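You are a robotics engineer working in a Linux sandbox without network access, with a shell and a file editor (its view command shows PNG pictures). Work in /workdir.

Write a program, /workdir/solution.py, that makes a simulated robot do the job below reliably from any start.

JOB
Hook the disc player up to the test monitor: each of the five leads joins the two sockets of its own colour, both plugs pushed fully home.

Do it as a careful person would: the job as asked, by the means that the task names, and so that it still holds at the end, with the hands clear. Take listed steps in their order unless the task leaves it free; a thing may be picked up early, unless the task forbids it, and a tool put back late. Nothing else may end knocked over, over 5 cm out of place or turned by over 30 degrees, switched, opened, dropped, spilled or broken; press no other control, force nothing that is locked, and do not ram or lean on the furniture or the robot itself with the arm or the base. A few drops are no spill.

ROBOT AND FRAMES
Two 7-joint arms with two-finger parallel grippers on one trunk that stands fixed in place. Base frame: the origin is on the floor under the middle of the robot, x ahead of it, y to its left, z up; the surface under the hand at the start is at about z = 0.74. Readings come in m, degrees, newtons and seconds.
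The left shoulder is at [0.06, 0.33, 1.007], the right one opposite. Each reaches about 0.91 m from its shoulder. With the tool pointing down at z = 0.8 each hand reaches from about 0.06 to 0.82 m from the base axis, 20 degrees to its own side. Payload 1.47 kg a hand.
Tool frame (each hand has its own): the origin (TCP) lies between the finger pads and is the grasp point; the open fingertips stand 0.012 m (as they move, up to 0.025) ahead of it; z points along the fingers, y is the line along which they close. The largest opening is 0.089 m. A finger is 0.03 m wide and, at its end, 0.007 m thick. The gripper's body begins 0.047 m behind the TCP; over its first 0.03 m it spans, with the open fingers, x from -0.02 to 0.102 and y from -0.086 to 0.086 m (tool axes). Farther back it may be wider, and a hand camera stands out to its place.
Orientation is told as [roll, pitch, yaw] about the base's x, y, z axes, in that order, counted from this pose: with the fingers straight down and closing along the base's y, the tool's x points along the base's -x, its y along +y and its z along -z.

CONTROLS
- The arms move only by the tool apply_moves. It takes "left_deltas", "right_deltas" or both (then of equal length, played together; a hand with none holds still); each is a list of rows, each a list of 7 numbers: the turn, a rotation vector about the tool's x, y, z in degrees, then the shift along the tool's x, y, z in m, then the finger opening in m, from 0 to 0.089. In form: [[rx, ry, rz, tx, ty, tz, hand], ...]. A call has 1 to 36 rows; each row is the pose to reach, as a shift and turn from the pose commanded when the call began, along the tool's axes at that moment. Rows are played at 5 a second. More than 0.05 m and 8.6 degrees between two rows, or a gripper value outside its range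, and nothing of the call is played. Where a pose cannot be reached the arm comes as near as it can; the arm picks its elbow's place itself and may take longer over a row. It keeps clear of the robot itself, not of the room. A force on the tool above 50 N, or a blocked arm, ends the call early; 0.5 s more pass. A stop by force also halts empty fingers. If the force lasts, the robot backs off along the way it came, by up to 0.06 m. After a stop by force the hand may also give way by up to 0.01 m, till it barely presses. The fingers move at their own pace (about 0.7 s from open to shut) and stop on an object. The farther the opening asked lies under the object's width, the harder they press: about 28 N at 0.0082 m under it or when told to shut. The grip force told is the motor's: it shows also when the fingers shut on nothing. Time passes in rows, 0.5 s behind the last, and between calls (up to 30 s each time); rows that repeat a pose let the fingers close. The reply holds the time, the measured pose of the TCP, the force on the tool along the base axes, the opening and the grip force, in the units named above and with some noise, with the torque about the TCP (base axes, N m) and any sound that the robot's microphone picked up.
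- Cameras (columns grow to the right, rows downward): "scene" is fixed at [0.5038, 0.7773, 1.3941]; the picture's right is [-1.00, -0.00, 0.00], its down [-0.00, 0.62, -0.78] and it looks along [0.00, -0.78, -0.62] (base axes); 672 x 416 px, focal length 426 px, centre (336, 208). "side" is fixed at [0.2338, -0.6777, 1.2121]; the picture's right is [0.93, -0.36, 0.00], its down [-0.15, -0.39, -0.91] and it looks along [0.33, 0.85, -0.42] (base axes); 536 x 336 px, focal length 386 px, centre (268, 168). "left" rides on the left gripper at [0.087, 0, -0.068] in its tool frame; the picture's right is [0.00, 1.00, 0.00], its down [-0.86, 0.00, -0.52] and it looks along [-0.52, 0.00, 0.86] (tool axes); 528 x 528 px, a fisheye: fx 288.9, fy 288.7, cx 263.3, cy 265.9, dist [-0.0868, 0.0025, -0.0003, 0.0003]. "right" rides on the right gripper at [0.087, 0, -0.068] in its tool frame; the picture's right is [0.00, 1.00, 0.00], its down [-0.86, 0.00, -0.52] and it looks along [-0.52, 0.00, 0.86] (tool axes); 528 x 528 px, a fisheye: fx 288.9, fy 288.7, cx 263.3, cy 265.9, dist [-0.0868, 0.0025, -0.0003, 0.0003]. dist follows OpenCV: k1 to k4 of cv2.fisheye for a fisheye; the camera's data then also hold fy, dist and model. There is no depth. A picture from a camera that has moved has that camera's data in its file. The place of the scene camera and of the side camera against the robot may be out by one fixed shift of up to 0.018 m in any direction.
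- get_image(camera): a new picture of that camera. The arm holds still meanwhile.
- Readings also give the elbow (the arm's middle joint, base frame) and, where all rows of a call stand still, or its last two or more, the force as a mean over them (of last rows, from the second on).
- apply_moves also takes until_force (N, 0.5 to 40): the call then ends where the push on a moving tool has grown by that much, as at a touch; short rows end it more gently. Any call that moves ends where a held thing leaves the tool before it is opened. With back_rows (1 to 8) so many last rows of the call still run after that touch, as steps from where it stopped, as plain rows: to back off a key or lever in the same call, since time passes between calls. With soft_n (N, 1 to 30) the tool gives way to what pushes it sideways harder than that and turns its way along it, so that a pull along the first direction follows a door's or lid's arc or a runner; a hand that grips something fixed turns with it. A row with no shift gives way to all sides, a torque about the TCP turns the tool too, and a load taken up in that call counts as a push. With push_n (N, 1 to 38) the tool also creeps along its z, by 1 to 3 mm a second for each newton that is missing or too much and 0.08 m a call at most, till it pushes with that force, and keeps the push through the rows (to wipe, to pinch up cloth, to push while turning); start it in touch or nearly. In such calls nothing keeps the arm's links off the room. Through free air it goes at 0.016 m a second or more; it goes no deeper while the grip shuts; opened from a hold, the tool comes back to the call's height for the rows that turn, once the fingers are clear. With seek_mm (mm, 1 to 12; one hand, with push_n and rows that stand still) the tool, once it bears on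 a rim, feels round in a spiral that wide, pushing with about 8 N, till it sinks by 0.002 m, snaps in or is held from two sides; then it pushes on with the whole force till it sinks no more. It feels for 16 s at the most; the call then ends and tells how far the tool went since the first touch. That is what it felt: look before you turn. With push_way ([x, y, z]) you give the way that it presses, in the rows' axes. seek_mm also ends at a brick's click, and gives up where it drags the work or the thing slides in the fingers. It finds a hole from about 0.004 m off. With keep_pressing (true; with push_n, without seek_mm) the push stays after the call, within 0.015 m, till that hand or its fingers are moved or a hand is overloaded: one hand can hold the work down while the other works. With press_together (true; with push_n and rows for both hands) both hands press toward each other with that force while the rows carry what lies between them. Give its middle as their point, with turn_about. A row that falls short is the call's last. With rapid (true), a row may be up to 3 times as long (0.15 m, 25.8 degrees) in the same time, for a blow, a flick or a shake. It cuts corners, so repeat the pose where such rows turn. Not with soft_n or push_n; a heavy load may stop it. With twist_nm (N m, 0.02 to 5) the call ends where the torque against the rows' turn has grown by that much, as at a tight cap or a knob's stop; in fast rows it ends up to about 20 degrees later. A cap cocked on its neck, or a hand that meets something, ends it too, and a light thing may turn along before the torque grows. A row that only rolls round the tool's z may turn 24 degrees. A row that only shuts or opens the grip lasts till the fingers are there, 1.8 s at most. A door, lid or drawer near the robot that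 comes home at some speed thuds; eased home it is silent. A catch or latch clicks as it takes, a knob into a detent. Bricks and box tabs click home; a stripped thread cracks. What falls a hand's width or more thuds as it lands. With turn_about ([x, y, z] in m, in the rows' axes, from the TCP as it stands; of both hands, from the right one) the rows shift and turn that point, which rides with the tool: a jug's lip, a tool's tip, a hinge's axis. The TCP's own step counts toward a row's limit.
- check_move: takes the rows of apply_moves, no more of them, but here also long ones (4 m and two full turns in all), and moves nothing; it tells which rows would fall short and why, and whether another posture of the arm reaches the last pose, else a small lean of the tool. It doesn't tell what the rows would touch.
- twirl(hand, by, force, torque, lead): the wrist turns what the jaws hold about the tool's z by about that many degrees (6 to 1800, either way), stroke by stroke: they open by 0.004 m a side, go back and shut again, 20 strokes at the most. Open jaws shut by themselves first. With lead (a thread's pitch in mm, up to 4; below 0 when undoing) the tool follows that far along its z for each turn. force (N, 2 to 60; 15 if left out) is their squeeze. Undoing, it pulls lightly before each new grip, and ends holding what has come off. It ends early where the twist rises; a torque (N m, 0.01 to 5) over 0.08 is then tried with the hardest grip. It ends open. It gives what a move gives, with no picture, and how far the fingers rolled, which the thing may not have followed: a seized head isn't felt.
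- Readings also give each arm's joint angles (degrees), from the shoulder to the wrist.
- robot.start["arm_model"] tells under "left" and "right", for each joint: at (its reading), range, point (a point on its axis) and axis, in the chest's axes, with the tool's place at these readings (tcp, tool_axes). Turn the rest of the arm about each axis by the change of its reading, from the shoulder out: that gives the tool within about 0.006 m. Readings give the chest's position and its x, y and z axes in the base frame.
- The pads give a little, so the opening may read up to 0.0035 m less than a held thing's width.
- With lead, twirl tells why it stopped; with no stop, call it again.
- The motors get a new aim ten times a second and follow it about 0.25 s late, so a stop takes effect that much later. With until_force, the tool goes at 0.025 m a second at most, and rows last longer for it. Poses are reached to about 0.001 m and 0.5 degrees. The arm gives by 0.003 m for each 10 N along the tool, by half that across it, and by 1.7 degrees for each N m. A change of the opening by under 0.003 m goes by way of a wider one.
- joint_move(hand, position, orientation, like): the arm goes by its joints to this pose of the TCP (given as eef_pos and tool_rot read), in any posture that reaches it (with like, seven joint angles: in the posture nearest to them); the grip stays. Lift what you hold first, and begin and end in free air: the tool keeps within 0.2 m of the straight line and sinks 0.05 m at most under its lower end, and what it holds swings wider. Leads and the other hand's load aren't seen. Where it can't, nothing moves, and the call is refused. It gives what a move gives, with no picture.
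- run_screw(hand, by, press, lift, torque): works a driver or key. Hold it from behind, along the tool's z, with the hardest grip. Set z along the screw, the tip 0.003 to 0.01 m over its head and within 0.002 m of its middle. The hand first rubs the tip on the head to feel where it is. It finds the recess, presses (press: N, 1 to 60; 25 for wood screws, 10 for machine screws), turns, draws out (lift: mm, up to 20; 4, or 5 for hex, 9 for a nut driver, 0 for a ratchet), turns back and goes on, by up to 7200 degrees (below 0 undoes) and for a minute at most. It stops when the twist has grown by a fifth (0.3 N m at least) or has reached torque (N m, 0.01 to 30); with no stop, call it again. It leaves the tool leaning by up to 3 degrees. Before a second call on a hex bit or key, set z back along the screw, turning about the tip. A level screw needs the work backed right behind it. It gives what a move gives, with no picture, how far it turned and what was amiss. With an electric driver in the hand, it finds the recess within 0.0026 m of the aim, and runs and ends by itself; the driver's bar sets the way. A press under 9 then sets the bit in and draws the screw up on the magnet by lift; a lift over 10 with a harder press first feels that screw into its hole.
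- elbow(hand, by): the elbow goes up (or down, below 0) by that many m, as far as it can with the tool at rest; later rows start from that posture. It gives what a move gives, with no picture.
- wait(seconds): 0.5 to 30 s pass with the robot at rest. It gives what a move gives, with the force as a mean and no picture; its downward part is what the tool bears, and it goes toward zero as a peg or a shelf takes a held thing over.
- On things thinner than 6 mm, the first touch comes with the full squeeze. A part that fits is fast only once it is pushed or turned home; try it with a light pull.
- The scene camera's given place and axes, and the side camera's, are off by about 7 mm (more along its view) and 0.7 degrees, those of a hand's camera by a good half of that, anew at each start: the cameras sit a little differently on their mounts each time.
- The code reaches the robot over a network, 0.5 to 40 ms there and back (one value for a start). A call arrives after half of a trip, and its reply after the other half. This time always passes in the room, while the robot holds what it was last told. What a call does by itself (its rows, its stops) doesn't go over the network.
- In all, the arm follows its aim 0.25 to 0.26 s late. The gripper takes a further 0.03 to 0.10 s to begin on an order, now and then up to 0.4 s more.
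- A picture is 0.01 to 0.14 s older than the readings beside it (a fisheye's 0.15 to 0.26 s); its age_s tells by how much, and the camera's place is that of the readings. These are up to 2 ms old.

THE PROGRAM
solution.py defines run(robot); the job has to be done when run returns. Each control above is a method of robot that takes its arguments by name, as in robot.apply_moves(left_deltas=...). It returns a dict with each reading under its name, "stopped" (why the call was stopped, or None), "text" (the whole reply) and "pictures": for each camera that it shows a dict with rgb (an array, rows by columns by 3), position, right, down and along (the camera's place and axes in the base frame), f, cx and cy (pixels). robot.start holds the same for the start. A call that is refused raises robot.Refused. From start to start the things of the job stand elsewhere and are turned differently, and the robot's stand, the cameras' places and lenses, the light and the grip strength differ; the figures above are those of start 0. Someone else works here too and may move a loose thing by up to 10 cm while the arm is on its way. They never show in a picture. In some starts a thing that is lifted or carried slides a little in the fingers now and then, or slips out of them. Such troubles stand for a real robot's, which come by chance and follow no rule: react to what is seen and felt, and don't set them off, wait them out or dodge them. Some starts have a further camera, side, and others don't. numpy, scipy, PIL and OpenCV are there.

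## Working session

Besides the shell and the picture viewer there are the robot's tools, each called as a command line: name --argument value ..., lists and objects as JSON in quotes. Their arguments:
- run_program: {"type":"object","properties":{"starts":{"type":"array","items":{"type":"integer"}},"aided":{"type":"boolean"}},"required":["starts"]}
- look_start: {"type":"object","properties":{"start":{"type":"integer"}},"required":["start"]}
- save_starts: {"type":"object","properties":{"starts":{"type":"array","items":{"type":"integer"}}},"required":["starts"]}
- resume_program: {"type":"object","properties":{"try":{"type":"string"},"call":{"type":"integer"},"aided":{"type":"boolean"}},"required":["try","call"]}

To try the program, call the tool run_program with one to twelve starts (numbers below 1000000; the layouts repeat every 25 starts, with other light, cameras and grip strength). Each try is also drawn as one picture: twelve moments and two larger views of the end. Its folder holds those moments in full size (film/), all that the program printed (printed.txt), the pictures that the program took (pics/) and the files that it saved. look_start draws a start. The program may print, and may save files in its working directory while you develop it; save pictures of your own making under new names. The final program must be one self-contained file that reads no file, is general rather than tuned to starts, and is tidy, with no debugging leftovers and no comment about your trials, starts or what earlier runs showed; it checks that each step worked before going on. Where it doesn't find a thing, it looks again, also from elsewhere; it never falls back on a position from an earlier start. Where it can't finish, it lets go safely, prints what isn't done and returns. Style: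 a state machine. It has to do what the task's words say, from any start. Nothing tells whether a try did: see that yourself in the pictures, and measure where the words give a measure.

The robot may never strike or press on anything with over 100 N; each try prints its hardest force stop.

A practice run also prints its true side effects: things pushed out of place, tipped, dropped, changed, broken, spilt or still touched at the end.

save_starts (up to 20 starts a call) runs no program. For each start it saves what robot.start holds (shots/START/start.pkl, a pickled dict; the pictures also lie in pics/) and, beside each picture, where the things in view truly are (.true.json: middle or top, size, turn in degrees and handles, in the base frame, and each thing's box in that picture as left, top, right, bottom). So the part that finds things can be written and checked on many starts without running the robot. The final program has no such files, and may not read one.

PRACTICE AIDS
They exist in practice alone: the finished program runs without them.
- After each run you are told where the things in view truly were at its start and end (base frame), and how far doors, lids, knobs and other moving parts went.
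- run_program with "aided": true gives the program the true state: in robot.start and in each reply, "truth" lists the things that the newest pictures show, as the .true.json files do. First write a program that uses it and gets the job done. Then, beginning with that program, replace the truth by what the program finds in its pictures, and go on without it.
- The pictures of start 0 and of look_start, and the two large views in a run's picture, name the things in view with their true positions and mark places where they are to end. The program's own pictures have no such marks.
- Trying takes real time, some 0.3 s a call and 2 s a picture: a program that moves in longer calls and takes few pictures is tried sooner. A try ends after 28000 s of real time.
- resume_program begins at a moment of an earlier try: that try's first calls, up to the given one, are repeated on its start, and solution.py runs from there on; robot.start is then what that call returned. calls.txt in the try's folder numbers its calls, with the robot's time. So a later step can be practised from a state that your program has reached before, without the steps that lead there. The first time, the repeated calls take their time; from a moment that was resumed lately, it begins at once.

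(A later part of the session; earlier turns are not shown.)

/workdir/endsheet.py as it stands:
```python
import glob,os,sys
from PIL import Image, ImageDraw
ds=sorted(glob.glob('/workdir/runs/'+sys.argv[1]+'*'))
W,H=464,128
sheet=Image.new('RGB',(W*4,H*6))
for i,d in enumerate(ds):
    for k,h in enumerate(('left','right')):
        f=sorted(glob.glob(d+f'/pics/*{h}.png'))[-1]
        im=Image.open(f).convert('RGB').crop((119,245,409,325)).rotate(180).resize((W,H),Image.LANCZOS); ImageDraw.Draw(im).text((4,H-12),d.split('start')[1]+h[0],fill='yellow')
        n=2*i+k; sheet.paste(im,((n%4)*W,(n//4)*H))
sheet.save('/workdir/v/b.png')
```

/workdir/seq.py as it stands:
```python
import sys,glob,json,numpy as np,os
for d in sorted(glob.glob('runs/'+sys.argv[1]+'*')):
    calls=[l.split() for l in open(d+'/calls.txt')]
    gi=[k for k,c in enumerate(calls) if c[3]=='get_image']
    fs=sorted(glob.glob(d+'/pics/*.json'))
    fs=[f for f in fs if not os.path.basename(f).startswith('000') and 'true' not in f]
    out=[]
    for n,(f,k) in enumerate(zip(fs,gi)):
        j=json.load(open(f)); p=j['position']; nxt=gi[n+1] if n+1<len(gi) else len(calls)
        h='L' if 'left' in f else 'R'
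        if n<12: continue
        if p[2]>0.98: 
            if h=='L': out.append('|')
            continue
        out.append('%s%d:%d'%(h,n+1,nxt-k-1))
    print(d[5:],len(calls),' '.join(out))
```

run_program --starts '[3018,3043,3068,3003,3024,3021,3046,3014,3019,3009,3005,3011]'

```text
start 3018: the program ran to its end; ended at 620 s after 367 calls; force stops 0; side effects: none; picture: runs/034_start3018/film.png
truly, at the start (base frame, m): red phono lead middle [0.436, 0.01, 0.743]; red plug middle [0.437, 0.262, 0.746], turned 12.0 degrees; red plug middle [0.44, -0.241, 0.746], turned 29.0 degrees; white phono lead middle [0.475, 0.151, 0.743]; white plug middle [0.504, 0.401, 0.746], turned 13.0 degrees; white plug middle [0.458, -0.1, 0.746], turned 6.0 degrees; green phono lead middle [0.536, 0.164, 0.743]; green plug middle [0.544, 0.416, 0.746], turned 16.0 degrees; green plug middle [0.533, -0.087, 0.746], turned 11.0 degrees; orange phono lead middle [0.645, 0.063, 0.743]; orange plug middle [0.604, 0.31, 0.746], turned 31.0 degrees; orange plug middle [0.69, -0.184, 0.746], turned 24.0 degrees; blue phono lead middle [0.626, 0.077, 0.744]; blue plug middle [0.671, 0.325, 0.746], turned -10.0 degrees; blue plug middle [0.61, -0.173, 0.746], turned 171.0 degrees; blue damper middle [0.503, 0.526, 0.753], turned -90.0 degrees
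truly, at the end (base frame, m): red phono lead middle [0.589, 0.138, 0.755]; red plug middle [0.693, 0.3, 0.772], turned 141.0 degrees; red plug middle [0.674, -0.05, 0.772], turned 48.0 degrees; white phono lead middle [0.556, 0.191, 0.755]; white plug middle [0.692, 0.267, 0.772], turned 143.0 degrees; white plug middle [0.675, 0.082, 0.772], turned 90.0 degrees; green phono lead middle [0.579, 0.203, 0.752]; green plug middle [0.695, 0.366, 0.772], turned -124.0 degrees; green plug middle [0.675, 0.049, 0.772], turned 90.0 degrees; orange phono lead middle [0.565, 0.156, 0.753]; orange plug middle [0.691, 0.234, 0.772], turned 89.0 degrees; orange plug middle [0.674, 0.016, 0.772], turned 89.0 degrees; blue phono lead middle [0.588, 0.167, 0.753]; blue plug middle [0.694, 0.333, 0.772], turned 89.0 degrees; blue plug middle [0.674, -0.017, 0.772], turned 89.0 degrees; blue damper middle [0.503, 0.526, 0.753], turned -90.0 degrees
All five leads are home at both ends.

start 3043: the program ran to its end; ended at 514 s after 311 calls; force stops 0; side effects: none; picture: runs/034_start3043/film.png
truly, at the start (base frame, m): red phono lead middle [0.436, 0.01, 0.743]; red plug middle [0.437, 0.262, 0.746], turned 12.0 degrees; red plug middle [0.44, -0.241, 0.746], turned 29.0 degrees; white phono lead middle [0.475, 0.151, 0.743]; white plug middle [0.504, 0.401, 0.746], turned 13.0 degrees; white plug middle [0.458, -0.1, 0.746], turned 6.0 degrees; green phono lead middle [0.536, 0.164, 0.743]; green plug middle [0.544, 0.416, 0.746], turned 16.0 degrees; green plug middle [0.533, -0.087, 0.746], turned 11.0 degrees; orange phono lead middle [0.645, 0.063, 0.743]; orange plug middle [0.604, 0.31, 0.746], turned 31.0 degrees; orange plug middle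 [0.69, -0.184, 0.746], turned 24.0 degrees; blue phono lead middle [0.626, 0.077, 0.744]; blue plug middle [0.671, 0.325, 0.746], turned -10.0 degrees; blue plug middle [0.61, -0.173, 0.746], turned 171.0 degrees; blue damper middle [0.503, 0.526, 0.753], turned -90.0 degrees
truly, at the end (base frame, m): red phono lead middle [0.58, 0.13, 0.762]; red plug middle [0.681, 0.303, 0.772], turned -58.0 degrees; red plug middle [0.674, -0.05, 0.772], turned -50.0 degrees; white phono lead middle [0.549, 0.184, 0.754]; white plug middle [0.68, 0.27, 0.772], turned 149.0 degrees; white plug middle [0.675, 0.082, 0.772], turned -72.0 degrees; green phono lead middle [0.573, 0.214, 0.755]; green plug middle [0.684, 0.369, 0.772], turned 180.0 degrees; green plug middle [0.675, 0.049, 0.772], turned -84.0 degrees; orange phono lead middle [0.554, 0.134, 0.75]; orange plug middle [0.678, 0.237, 0.772], turned -78.0 degrees; orange plug middle [0.674, 0.016, 0.772], turned -88.0 degrees; blue phono lead middle [0.583, 0.161, 0.755]; blue plug middle [0.683, 0.336, 0.772], turned -125.0 degrees; blue plug middle [0.674, -0.017, 0.772], turned 55.0 degrees; blue damper middle [0.503, 0.526, 0.753], turned -90.0 degrees
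All five leads are home at both ends.

start 3068: the program ran to its end; ended at 661 s after 389 calls; force stops 0; side effects: none; picture: runs/034_start3068/film.png
truly, at the start (base frame, m): red phono lead middle [0.436, 0.01, 0.743]; red plug middle [0.437, 0.262, 0.746], turned 12.0 degrees; red plug middle [0.44, -0.241, 0.746], turned 29.0 degrees; white phono lead middle [0.475, 0.151, 0.743]; white plug middle [0.504, 0.401, 0.746], turned 13.0 degrees; white plug middle [0.458, -0.1, 0.746], turned 6.0 degrees; green phono lead middle [0.536, 0.164, 0.743]; green plug middle [0.544, 0.416, 0.746], turned 16.0 degrees; green plug middle [0.533, -0.087, 0.746], turned 11.0 degrees; orange phono lead middle [0.645, 0.063, 0.743]; orange plug middle [0.604, 0.31, 0.746], turned 31.0 degrees; orange plug middle [0.69, -0.184, 0.746], turned 24.0 degrees; blue phono lead middle [0.626, 0.077, 0.744]; blue plug middle [0.671, 0.325, 0.746], turned -10.0 degrees; blue plug middle [0.61, -0.173, 0.746], turned 171.0 degrees; blue damper middle [0.503, 0.526, 0.753], turned -90.0 degrees
truly, at the end (base frame, m): red phono lead middle [0.583, 0.129, 0.753]; red plug middle [0.683, 0.303, 0.772], turned 127.0 degrees; red plug middle [0.674, -0.05, 0.772], turned -53.0 degrees; white phono lead middle [0.55, 0.187, 0.755]; white plug middle [0.681, 0.27, 0.772], turned -67.0 degrees; white plug middle [0.675, 0.082, 0.772], turned 88.0 degrees; green phono lead middle [0.575, 0.215, 0.754]; green plug middle [0.686, 0.369, 0.772], turned -93.0 degrees; green plug middle [0.675, 0.049, 0.772], turned -88.0 degrees; orange phono lead middle [0.581, 0.159, 0.757]; orange plug middle [0.68, 0.237, 0.772], turned 87.0 degrees; orange plug middle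 [0.674, 0.016, 0.772], turned -90.0 degrees; blue phono lead middle [0.584, 0.168, 0.755]; blue plug middle [0.684, 0.336, 0.772], turned -93.0 degrees; blue plug middle [0.674, -0.017, 0.772], turned -67.0 degrees; blue damper middle [0.503, 0.527, 0.753], turned -88.0 degrees
All five leads are home at both ends.

start 3003: the program ran to its end; ended at 624 s after 360 calls; force stops 0; side effects: none; picture: runs/034_start3003/film.png
truly, at the start (base frame, m): red phono lead middle [0.474, 0.015, 0.743]; red plug middle [0.432, 0.262, 0.746], turned 19.0 degrees; red plug middle [0.522, -0.231, 0.746], turned 24.0 degrees; white phono lead middle [0.493, 0.001, 0.744]; white plug middle [0.506, 0.253, 0.746], turned 176.0 degrees; white plug middle [0.471, -0.249, 0.746], turned -4.0 degrees; green phono lead middle [0.54, 0.135, 0.743]; green plug middle [0.542, 0.386, 0.746], turned 17.0 degrees; green plug middle [0.543, -0.117, 0.746], turned 13.0 degrees; orange phono lead middle [0.683, 0.204, 0.743]; orange plug middle [0.752, 0.445, 0.746], turned -80.0 degrees; orange plug middle [0.616, -0.038, 0.747], turned 75.0 degrees; blue phono lead middle [0.652, 0.003, 0.743]; blue plug middle [0.622, 0.253, 0.746], turned 16.0 degrees; blue plug middle [0.687, -0.246, 0.746], turned 24.0 degrees; blue damper middle [0.503, 0.476, 0.753], turned -90.0 degrees
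truly, at the end (base frame, m): red phono lead middle [0.584, 0.089, 0.76]; red plug middle [0.682, 0.261, 0.772], turned -175.0 degrees; red plug middle [0.679, -0.094, 0.772], turned -52.0 degrees; white phono lead middle [0.556, 0.138, 0.753]; white plug middle [0.68, 0.228, 0.772], turned 126.0 degrees; white plug middle [0.687, 0.037, 0.772], turned 84.0 degrees; green phono lead middle [0.579, 0.172, 0.753]; green plug middle [0.685, 0.327, 0.772], turned -176.0 degrees; green plug middle [0.685, 0.005, 0.772], turned 84.0 degrees; orange phono lead middle [0.556, 0.093, 0.754]; orange plug middle [0.679, 0.195, 0.772], turned -121.0 degrees; orange plug middle [0.683, -0.028, 0.772], turned 14.0 degrees; blue phono lead middle [0.587, 0.121, 0.753]; blue plug middle [0.683, 0.294, 0.772], turned 115.0 degrees; blue plug middle [0.681, -0.061, 0.772], turned 43.0 degrees; blue damper middle [0.503, 0.476, 0.753], turned -90.0 degrees
All five leads are home at both ends.

start 3024: the program ran to its end; ended at 554 s after 330 calls; force stops 0; side effects: none; picture: runs/034_start3024/film.png
truly, at the start (base frame, m): red phono lead middle [0.457, -0.057, 0.743]; red plug middle [0.429, 0.193, 0.746], turned 18.0 degrees; red plug middle [0.491, -0.306, 0.746], turned 22.0 degrees; white phono lead middle [0.498, 0.081, 0.743]; white plug middle [0.488, 0.333, 0.746], turned 22.0 degrees; white plug middle [0.514, -0.17, 0.746], turned 18.0 degrees; green phono lead middle [0.605, -0.032, 0.743]; green plug middle [0.614, 0.219, 0.746], turned 16.0 degrees; green plug middle [0.602, -0.284, 0.746], turned 11.0 degrees; orange phono lead middle [0.549, -0.021, 0.743]; orange plug middle [0.572, 0.229, 0.746], turned 5.0 degrees; orange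 plug middle [0.531, -0.272, 0.746], turned 14.0 degrees; blue phono lead middle [0.694, 0.137, 0.743]; blue plug middle [0.761, 0.379, 0.746], turned -22.0 degrees; blue plug middle [0.633, -0.107, 0.746], turned 49.0 degrees; blue damper middle [0.503, 0.426, 0.753], turned -90.0 degrees
truly, at the end (base frame, m): red phono lead middle [0.582, 0.001, 0.757]; red plug middle [0.679, 0.169, 0.772], turned -135.0 degrees; red plug middle [0.694, -0.165, 0.772], turned -45.0 degrees; white phono lead middle [0.556, 0.052, 0.755]; white plug middle [0.686, 0.137, 0.772], turned -94.0 degrees; white plug middle [0.687, -0.034, 0.772], turned -73.0 degrees; green phono lead middle [0.573, 0.062, 0.753]; green plug middle [0.667, 0.234, 0.772], turned 101.0 degrees; green plug middle [0.688, -0.067, 0.772], turned -28.0 degrees; orange phono lead middle [0.568, 0.013, 0.754]; orange plug middle [0.692, 0.105, 0.772], turned -106.0 degrees; orange plug middle [0.69, -0.1, 0.772], turned -70.0 degrees; blue phono lead middle [0.579, 0.021, 0.756]; blue plug middle [0.673, 0.202, 0.772], turned 179.0 degrees; blue plug middle [0.692, -0.132, 0.772], turned -22.0 degrees; blue damper middle [0.503, 0.426, 0.753], turned -90.0 degrees
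All five leads are home at both ends.

start 3021: the program ran to its end; ended at 583 s after 346 calls; force stops 0; side effects: none; picture: runs/034_start3021/film.png
truly, at the start (base frame, m): red phono lead middle [0.464, -0.059, 0.743]; red plug middle [0.413, 0.188, 0.746], turned 21.0 degrees; red plug middle [0.52, -0.304, 0.746], turned 14.0 degrees; white phono lead middle [0.497, 0.047, 0.744]; white plug middle [0.516, 0.297, 0.746], turned -1.0 degrees; white plug middle [0.43, -0.189, 0.746], turned 57.0 degrees; green phono lead middle [0.639, -0.02, 0.743]; green plug middle [0.671, 0.226, 0.746], turned 4.0 degrees; green plug middle [0.624, -0.27, 0.746], turned 10.0 degrees; orange phono lead middle [0.601, 0.06, 0.743]; orange plug middle [0.606, 0.312, 0.746], turned 7.0 degrees; orange plug middle [0.602, -0.191, 0.746], turned 12.0 degrees; blue phono lead middle [0.682, -0.053, 0.744]; blue plug middle [0.624, 0.193, 0.746], turned 85.0 degrees; blue plug middle [0.73, -0.3, 0.746], turned 11.0 degrees; blue damper middle [0.503, 0.426, 0.753], turned -90.0 degrees
truly, at the end (base frame, m): red phono lead middle [0.587, 0.015, 0.759]; red plug middle [0.685, 0.185, 0.772], turned -88.0 degrees; red plug middle [0.693, -0.157, 0.772], turned -93.0 degrees; white phono lead middle [0.564, 0.073, 0.754]; white plug middle [0.687, 0.152, 0.772], turned -154.0 degrees; white plug middle [0.7, -0.025, 0.772], turned 84.0 degrees; green phono lead middle [0.583, 0.081, 0.751]; green plug middle [0.682, 0.251, 0.772], turned 126.0 degrees; green plug middle [0.698, -0.058, 0.772], turned 76.0 degrees; orange phono lead middle [0.573, 0.038, 0.752]; orange plug middle [0.689, 0.119, 0.772], turned -115.0 degrees; orange plug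 middle [0.696, -0.091, 0.772], turned 70.0 degrees; blue phono lead middle [0.59, 0.05, 0.756]; blue plug middle [0.684, 0.218, 0.772], turned 76.0 degrees; blue plug middle [0.694, -0.124, 0.772], turned -133.0 degrees; blue damper middle [0.503, 0.426, 0.753], turned -90.0 degrees
All five leads are home at both ends.

start 3046: the program ran to its end; ended at 568 s after 332 calls; force stops 0; side effects: none; picture: runs/034_start3046/film.png
truly, at the start (base frame, m): red phono lead middle [0.464, -0.058, 0.743]; red plug middle [0.413, 0.188, 0.746], turned 21.0 degrees; red plug middle [0.52, -0.304, 0.746], turned 14.0 degrees; white phono lead middle [0.497, 0.047, 0.744]; white plug middle [0.516, 0.297, 0.746], turned -1.0 degrees; white plug middle [0.431, -0.189, 0.746], turned 57.0 degrees; green phono lead middle [0.639, -0.02, 0.743]; green plug middle [0.671, 0.226, 0.746], turned 4.0 degrees; green plug middle [0.624, -0.269, 0.746], turned 10.0 degrees; orange phono lead middle [0.601, 0.061, 0.743]; orange plug middle [0.605, 0.312, 0.746], turned 7.0 degrees; orange plug middle [0.602, -0.191, 0.746], turned 12.0 degrees; blue phono lead middle [0.682, -0.053, 0.744]; blue plug middle [0.624, 0.193, 0.746], turned 85.0 degrees; blue plug middle [0.73, -0.3, 0.746], turned 11.0 degrees
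truly, at the end (base frame, m): red phono lead middle [0.586, 0.015, 0.76]; red plug middle [0.687, 0.184, 0.772], turned -98.0 degrees; red plug middle [0.692, -0.157, 0.772], turned -61.0 degrees; white phono lead middle [0.564, 0.065, 0.754]; white plug middle [0.689, 0.151, 0.772], turned 95.0 degrees; white plug middle [0.699, -0.025, 0.772], turned 85.0 degrees; green phono lead middle [0.579, 0.09, 0.752]; green plug middle [0.683, 0.25, 0.772], turned -87.0 degrees; green plug middle [0.697, -0.058, 0.772], turned -30.0 degrees; orange phono lead middle [0.578, 0.045, 0.753]; orange plug middle [0.691, 0.118, 0.772], turned -122.0 degrees; orange plug middle [0.695, -0.091, 0.772], turned -57.0 degrees; blue phono lead middle [0.59, 0.054, 0.755]; blue plug middle [0.685, 0.217, 0.772], turned -128.0 degrees; blue plug middle [0.694, -0.124, 0.772], turned 86.0 degrees; blue damper middle [0.503, 0.426, 0.753], turned -90.0 degrees
All five leads are home at both ends.

start 3014: the program ran to its end; ended at 543 s after 326 calls; force stops 0; side effects: none; picture: runs/034_start3014/film.png
truly, at the start (base frame, m): red phono lead middle [0.493, 0.011, 0.743]; red plug middle [0.445, 0.256, 0.746], turned 21.0 degrees; red plug middle [0.548, -0.232, 0.746], turned 33.0 degrees; white phono lead middle [0.503, 0.0, 0.744]; white plug middle [0.507, 0.248, 0.746], turned -164.0 degrees; white plug middle [0.489, -0.249, 0.746], turned 10.0 degrees; green phono lead middle [0.582, 0.014, 0.743]; green plug middle [0.55, 0.26, 0.746], turned 19.0 degrees; green plug middle [0.636, -0.23, 0.746], turned 27.0 degrees; orange phono lead middle [0.577, 0.138, 0.744]; orange plug middle [0.567, 0.388, 0.746], turned 15.0 degrees; orange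 plug middle [0.571, -0.11, 0.747], turned 82.0 degrees; blue phono lead middle [0.611, 0.137, 0.743]; blue plug middle [0.595, 0.385, 0.746], turned 17.0 degrees; blue plug middle [0.667, -0.108, 0.746], turned 61.0 degrees
truly, at the end (base frame, m): red phono lead middle [0.561, 0.077, 0.761]; red plug middle [0.666, 0.242, 0.772], turned -124.0 degrees; red plug middle [0.664, -0.095, 0.772], turned 19.0 degrees; white phono lead middle [0.539, 0.13, 0.756]; white plug middle [0.668, 0.209, 0.772], turned 93.0 degrees; white plug middle [0.671, 0.036, 0.772], turned 86.0 degrees; green phono lead middle [0.57, 0.136, 0.757]; green plug middle [0.663, 0.308, 0.772], turned -86.0 degrees; green plug middle [0.669, 0.004, 0.772], turned -99.0 degrees; orange phono lead middle [0.558, 0.114, 0.755]; orange plug middle [0.669, 0.176, 0.772], turned 177.0 degrees; orange plug middle [0.667, -0.029, 0.772], turned 87.0 degrees; blue phono lead middle [0.564, 0.108, 0.752]; blue plug middle [0.665, 0.275, 0.772], turned 105.0 degrees; blue plug middle [0.666, -0.062, 0.772], turned 84.0 degrees; blue damper middle [0.503, 0.476, 0.753], turned -90.0 degrees
All five leads are home at both ends.

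start 3019: the program ran to its end; ended at 541 s after 332 calls; force stops 0; side effects: none; picture: runs/034_start3019/film.png
truly, at the start (base frame, m): red phono lead middle [0.425, 0.068, 0.743]; red plug middle [0.46, 0.317, 0.746], turned 3.0 degrees; red plug middle [0.394, -0.181, 0.746], turned 7.0 degrees; white phono lead middle [0.469, 0.062, 0.743]; white plug middle [0.508, 0.311, 0.746], turned 6.0 degrees; white plug middle [0.436, -0.187, 0.746], turned 2.0 degrees; green phono lead middle [0.542, 0.131, 0.743]; green plug middle [0.545, 0.383, 0.746], turned 17.0 degrees; green plug middle [0.544, -0.12, 0.746], turned 13.0 degrees; orange phono lead middle [0.663, 0.062, 0.743]; orange plug middle [0.655, 0.313, 0.746], turned 12.0 degrees; orange plug middle [0.675, -0.19, 0.746], turned 21.0 degrees; blue phono lead middle [0.621, 0.142, 0.743]; blue plug middle [0.613, 0.394, 0.746], turned 13.0 degrees; blue plug middle [0.633, -0.109, 0.746], turned 22.0 degrees; blue damper middle [0.503, 0.526, 0.753], turned -90.0 degrees
truly, at the end (base frame, m): red phono lead middle [0.581, 0.104, 0.759]; red plug middle [0.687, 0.269, 0.772], turned -152.0 degrees; red plug middle [0.688, -0.062, 0.772], turned 40.0 degrees; white phono lead middle [0.558, 0.154, 0.753]; white plug middle [0.688, 0.236, 0.772], turned -137.0 degrees; white plug middle [0.687, 0.07, 0.772], turned -88.0 degrees; green phono lead middle [0.573, 0.177, 0.753]; green plug middle [0.683, 0.334, 0.772], turned -108.0 degrees; green plug middle [0.687, 0.037, 0.772], turned -89.0 degrees; orange phono lead middle [0.568, 0.131, 0.754]; orange plug middle [0.69, 0.203, 0.772], turned -117.0 degrees; orange plug middle [0.688, 0.004, 0.772], turned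 88.0 degrees; blue phono lead middle [0.582, 0.138, 0.753]; blue plug middle [0.685, 0.302, 0.772], turned 137.0 degrees; blue plug middle [0.688, -0.029, 0.772], turned 89.0 degrees; blue damper middle [0.503, 0.526, 0.753], turned -90.0 degrees
All five leads are home at both ends.

start 3009: the program ran to its end; ended at 630 s after 391 calls; force stops 0; side effects: none; picture: runs/034_start3009/film.png
truly, at the start (base frame, m): red phono lead middle [0.436, 0.029, 0.743]; red plug middle [0.473, 0.278, 0.746], turned 3.0 degrees; red plug middle [0.405, -0.22, 0.746], turned 7.0 degrees; white phono lead middle [0.479, -0.051, 0.743]; white plug middle [0.522, 0.197, 0.746], turned 10.0 degrees; white plug middle [0.442, -0.3, 0.746], turned 5.0 degrees; green phono lead middle [0.651, -0.033, 0.743]; green plug middle [0.65, 0.219, 0.746], turned 18.0 degrees; green plug middle [0.657, -0.284, 0.746], turned 13.0 degrees; orange phono lead middle [0.562, 0.017, 0.744]; orange plug middle [0.607, 0.261, 0.746], turned 0.0 degrees; orange plug middle [0.559, -0.233, 0.746], turned 9.0 degrees; blue phono lead middle [0.589, 0.061, 0.743]; blue plug middle [0.561, 0.31, 0.746], turned 17.0 degrees; blue plug middle [0.622, -0.188, 0.746], turned 21.0 degrees; blue damper middle [0.503, 0.426, 0.753], turned -90.0 degrees
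truly, at the end (base frame, m): red phono lead middle [0.591, 0.012, 0.761]; red plug middle [0.685, 0.187, 0.772], turned -87.0 degrees; red plug middle [0.699, -0.16, 0.772], turned 20.0 degrees; white phono lead middle [0.57, 0.076, 0.754]; white plug middle [0.691, 0.155, 0.772], turned -156.0 degrees; white plug middle [0.699, -0.028, 0.772], turned -89.0 degrees; green phono lead middle [0.577, 0.078, 0.756]; green plug middle [0.675, 0.252, 0.772], turned 99.0 degrees; green plug middle [0.699, -0.061, 0.772], turned -60.0 degrees; orange phono lead middle [0.579, 0.033, 0.756]; orange plug middle [0.696, 0.122, 0.772], turned -80.0 degrees; orange plug middle [0.699, -0.094, 0.772], turned -162.0 degrees; blue phono lead middle [0.593, 0.048, 0.752]; blue plug middle [0.68, 0.22, 0.772], turned 99.0 degrees; blue plug middle [0.699, -0.127, 0.772], turned 74.0 degrees; blue damper middle [0.503, 0.426, 0.753], turned -90.0 degrees
All five leads are home at both ends.

start 3005: the program ran to its end; ended at 555 s after 342 calls; force stops 0; side effects: none; picture: runs/034_start3005/film.png
truly, at the start (base frame, m): red phono lead middle [0.424, 0.102, 0.743]; red plug middle [0.444, 0.352, 0.746], turned 7.0 degrees; red plug middle [0.409, -0.15, 0.746], turned 11.0 degrees; white phono lead middle [0.503, 0.155, 0.743]; white plug middle [0.512, 0.406, 0.746], turned 14.0 degrees; white plug middle [0.501, -0.097, 0.746], turned 9.0 degrees; green phono lead middle [0.565, 0.077, 0.744]; green plug middle [0.575, 0.327, 0.746], turned 0.0 degrees; green plug middle [0.575, -0.174, 0.746], turned -179.0 degrees; orange phono lead middle [0.56, 0.188, 0.743]; orange plug middle [0.546, 0.429, 0.746], turned 145.0 degrees; orange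 plug middle [0.599, -0.056, 0.746], turned 140.0 degrees; blue phono lead middle [0.644, 0.16, 0.743]; blue plug middle [0.659, 0.411, 0.746], turned 8.0 degrees; blue plug middle [0.635, -0.092, 0.746], turned 17.0 degrees; orange damper middle [0.503, 0.664, 0.753], turned -90.0 degrees
truly, at the end (base frame, m): red phono lead middle [0.577, 0.129, 0.759]; red plug middle [0.679, 0.298, 0.772], turned -131.0 degrees; red plug middle [0.681, -0.046, 0.772], turned -60.0 degrees; white phono lead middle [0.559, 0.181, 0.754]; white plug middle [0.681, 0.265, 0.772], turned -132.0 degrees; white plug middle [0.696, 0.085, 0.772], turned 77.0 degrees; green phono lead middle [0.573, 0.207, 0.753]; green plug middle [0.674, 0.364, 0.772], turned 116.0 degrees; green plug middle [0.692, 0.052, 0.772], turned -94.0 degrees; orange phono lead middle [0.566, 0.153, 0.753]; orange plug middle [0.683, 0.233, 0.772], turned -161.0 degrees; orange plug middle [0.688, 0.019, 0.772], turned 82.0 degrees; blue phono lead middle [0.578, 0.159, 0.753]; blue plug middle [0.676, 0.331, 0.772], turned -134.0 degrees; blue plug middle [0.685, -0.014, 0.772], turned 81.0 degrees; blue damper middle [0.503, 0.526, 0.753], turned -90.0 degrees
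All five leads are home at both ends.

start 3011: the program ran to its end; ended at 536 s after 334 calls; force stops 0; side effects: none; picture: runs/034_start3011/film.png
truly, at the start (base frame, m): red phono lead middle [0.594, 0.099, 0.743]; red plug middle [0.653, 0.338, 0.746], turned 8.0 degrees; red plug middle [0.558, -0.146, 0.746], turned 14.0 degrees; white phono lead middle [0.599, 0.11, 0.745]; white plug middle [0.608, 0.356, 0.746], turned 168.0 degrees; white plug middle [0.609, -0.138, 0.746], turned -1.0 degrees; green phono lead middle [0.503, 0.177, 0.743]; green plug middle [0.536, 0.426, 0.746], turned 10.0 degrees; green plug middle [0.474, -0.073, 0.746], turned 6.0 degrees; orange phono lead middle [0.611, 0.081, 0.745]; orange plug middle [0.579, 0.326, 0.746], turned -2.0 degrees; orange plug middle [0.677, -0.16, 0.746], turned -171.0 degrees; blue phono lead middle [0.66, 0.178, 0.743]; blue plug middle [0.673, 0.429, 0.746], turned 0.0 degrees; blue plug middle [0.627, -0.069, 0.747], turned 83.0 degrees; meter board middle [0.435, -0.525, 0.771], turned -90.0 degrees
truly, at the end (base frame, m): red phono lead middle [0.581, 0.184, 0.756]; red plug middle [0.696, 0.35, 0.772], turned 89.0 degrees; red plug middle [0.668, 0.011, 0.772], turned 84.0 degrees; white phono lead middle [0.615, 0.177, 0.756]; white plug middle [0.695, 0.318, 0.772], turned -92.0 degrees; white plug middle [0.677, 0.142, 0.772], turned 86.0 degrees; green phono lead middle [0.576, 0.272, 0.754]; green plug middle [0.698, 0.417, 0.772], turned 152.0 degrees; green plug middle [0.675, 0.11, 0.772], turned -86.0 degrees; orange phono lead middle [0.615, 0.139, 0.76]; orange plug middle [0.694, 0.285, 0.772], turned 79.0 degrees; orange plug middle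 [0.673, 0.077, 0.772], turned -93.0 degrees; blue phono lead middle [0.586, 0.224, 0.752]; blue plug middle [0.697, 0.384, 0.772], turned -118.0 degrees; blue plug middle [0.671, 0.044, 0.772], turned 82.0 degrees; blue damper middle [0.503, 0.576, 0.753], turned -90.0 degrees
All five leads are home at both ends.
```

```bash
cd /workdir && cp -r src src_v9 2>/dev/null; cp solution.py final_v9.py; python3 endsheet.py 034; python3 seq.py 034 | sed -E 's/ \| [LR][0-9]+:9 [LR][0-9]+:1[123] [LR][0-9]+:[12]/ ./g'; awk 'length>120' solution.py | wc -l; grep -n "log(\|#DEV" solution.py | head
```

```text
034_start3003 360 . | R20:11 L21:14 . . . | R39:9 R40:15 . . . . . . L71:0 R72:1
034_start3005 342 | L15:11 . . . . | R38:12 . . . . | L61:10 . . L72:0 R73:1
034_start3009 391 . | L20:10 . . . . . | L48:10 . | L56:11 . . | L69:4 | L72:4 | L75:4 | L78:4 | L81:1 L82:10 . L88:0 R89:1
034_start3011 334 R14:9 R15:13 R16:1 . | L24:11 | | L29:11 | . . . . . . . . L72:0 R73:1
034_start3014 326 | R15:10 . . . . . . . . | L58:10 . . L69:0 R70:1
034_start3018 367 | L15:10 . | L23:13 . | L31:9 L32:15 L33:1 L34:9 L35:1 . . . | R53:14 . . . . L74:0 R75:1
034_start3019 332 . | L20:10 | L23:9 L24:15 L25:1 L26:10 L27:1 . . . . . . . . L68:0 R69:1
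034_start3021 346 . | L20:11 R21:15 | L24:10 . . . . . . . . . L70:0 R71:1
034_start3024 330 . | R20:11 L21:14 . . . . . . . . . L67:0 R68:1
034_start3043 311 | L15:10 . . . . . . . . . . L66:0 R67:1
034_start3046 332 . | L20:13 | L23:10 . . . . . . . . . L69:0 R70:1
034_start3068 389 | L15:10 . | L23:13 . | L31:2 | L34:3 | L37:2 | L40:2 | L43:2 | L46:1 L47:2 . | L55:10 | | L60:10 L61:12 L62:1 . . . . . . L93:0 R94:1
0
360:    level = np.log(view.value + 10)
408:        level = np.log(view.sample(brightest, view.tool.to_base(lines + shifts)) + 10)
```

View /workdir/v/b.png

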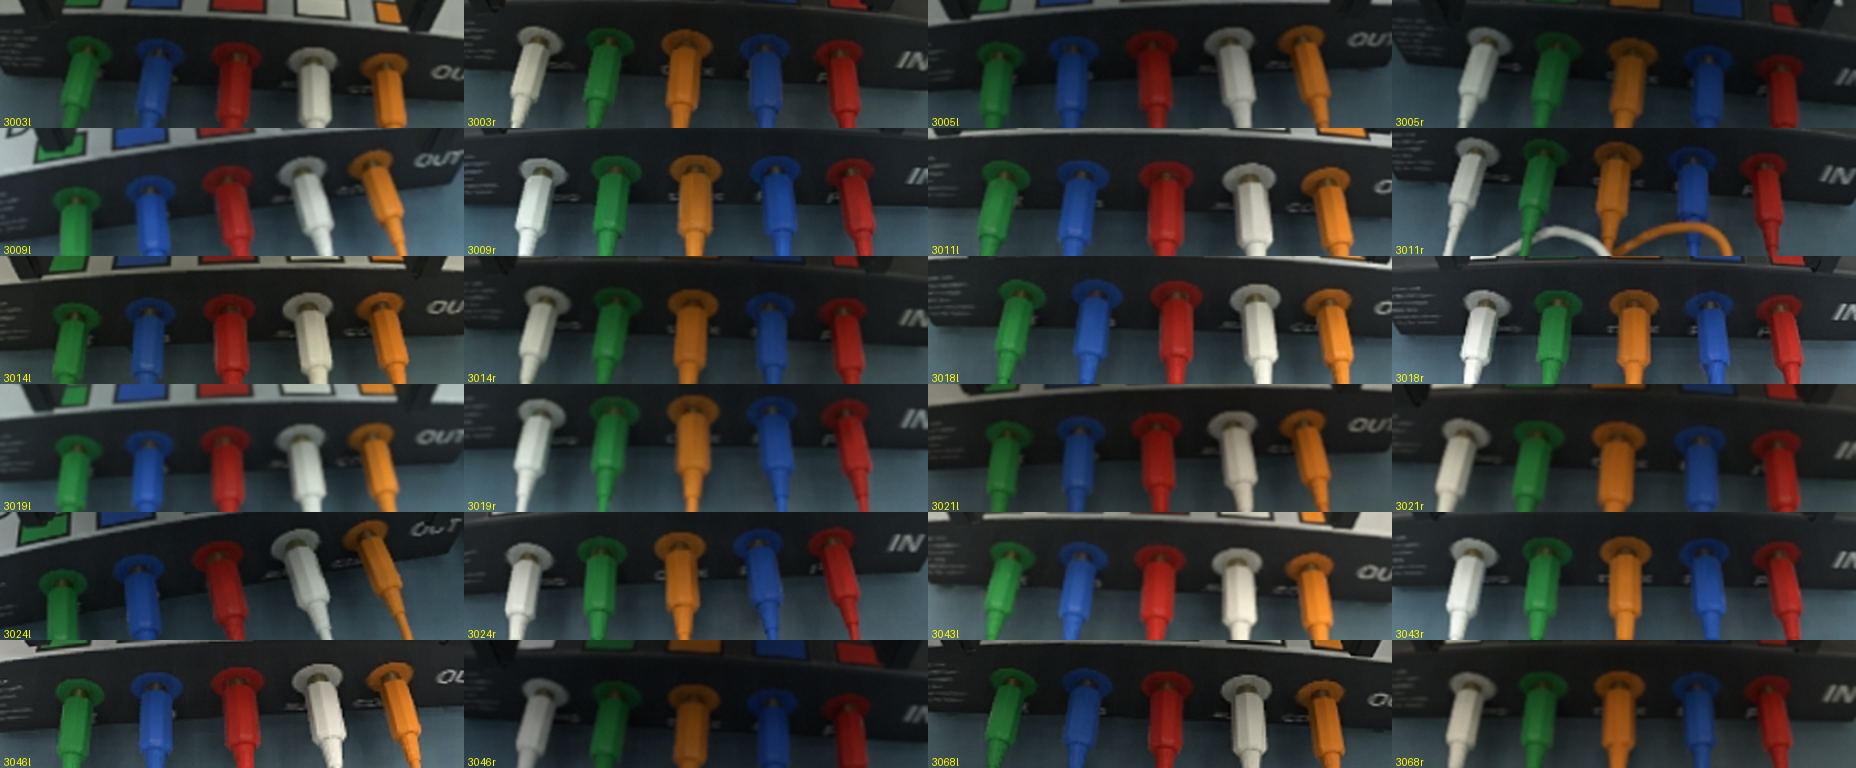

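```bash
cd /workdir && cat seq.py; cat cs.py; ls; for s in 3068 3009 3011 3018; do echo == $s; d=$(ls -d */034_start$s 2>/dev/null); echo $d; cat $d/printed.txt | head -20; done
```

```text
import sys,glob,json,numpy as np,os
for d in sorted(glob.glob('runs/'+sys.argv[1]+'*')):
    calls=[l.split() for l in open(d+'/calls.txt')]
    gi=[k for k,c in enumerate(calls) if c[3]=='get_image']
    fs=sorted(glob.glob(d+'/pics/*.json'))
    fs=[f for f in fs if not os.path.basename(f).startswith('000') and 'true' not in f]
    out=[]
    for n,(f,k) in enumerate(zip(fs,gi)):
        j=json.load(open(f)); p=j['position']; nxt=gi[n+1] if n+1<len(gi) else len(calls)
        h='L' if 'left' in f else 'R'
        if n<12: continue
        if p[2]>0.98: 
            if h=='L': out.append('|')
            continue
        out.append('%s%d:%d'%(h,n+1,nxt-k-1))
    print(d[5:],len(calls),' '.join(out))
import sys,glob,os
from PIL import Image, ImageDraw
run=glob.glob('/workdir/runs/'+sys.argv[1]+'*')[0]; ns=[int(x) for x in sys.argv[2].split(',')]; cols=int(sys.argv[3]); sc=float(sys.argv[4]) if len(sys.argv)>4 else 1
fs=[f for f in sorted(glob.glob(run+'/pics/*.png')) if not os.path.basename(f).startswith('000')]
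W,H=int(400*sc),int(360*sc)
sheet=Image.new('RGB',(W*cols,H*((len(ns)+cols-1)//cols)))
for i,n in enumerate(ns):
    im=Image.open(fs[n-1]).convert('RGB').crop((64,40,464,400)).rotate(180).resize((W,H),Image.LANCZOS); ImageDraw.Draw(im).text((4,4),f'{n}',fill='yellow')
    sheet.paste(im,((i%cols)*W,(i//cols)*H))
sheet.save('/workdir/v/a.png')
ba0.py
build.py
cal.pkl
cam.py
col.py
conv.py
cs.py
dev.py
devlog.py
ends.py
ends024.txt
ends025.txt
ends029.txt
ends030.txt
endsheet.py
final_v7.py
final_v8.py
final_v9.py
lg.py
lib0.py
lst.py
mkx.py
mont.py
pics
runs
seq.py
sh.py
shots
solution.py
src
src_v1
src_v2
src_v3
src_v4
src_v5
src_v6
src_v7
src_v8
src_v9
start0
t1.py
t10.py
t11.py
t12.py
t13.py
t14.py
t15.py
t16.py
t17.py
t18.py
t19.py
t2.py
t20.py
t21.py
t22.py
t23.py
t24.py
t25.py
t26.py
t27.py
t28.py
t3.py
t30.py
t31.py
t32.py
t33.py
t34.py
t35.py
t4.py
t5.py
t6.py
t7.py
t8.py
t9.py
top.py
v
x1.py
x2.py
x3.py
x4.py
x5.py
x6.py
x7.py
x8.py
== 3068
runs/034_start3068
All five leads are home at both ends.
== 3009
runs/034_start3009
All five leads are home at both ends.
== 3011
runs/034_start3011
All five leads are home at both ends.
== 3018
runs/034_start3018
All five leads are home at both ends.
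```

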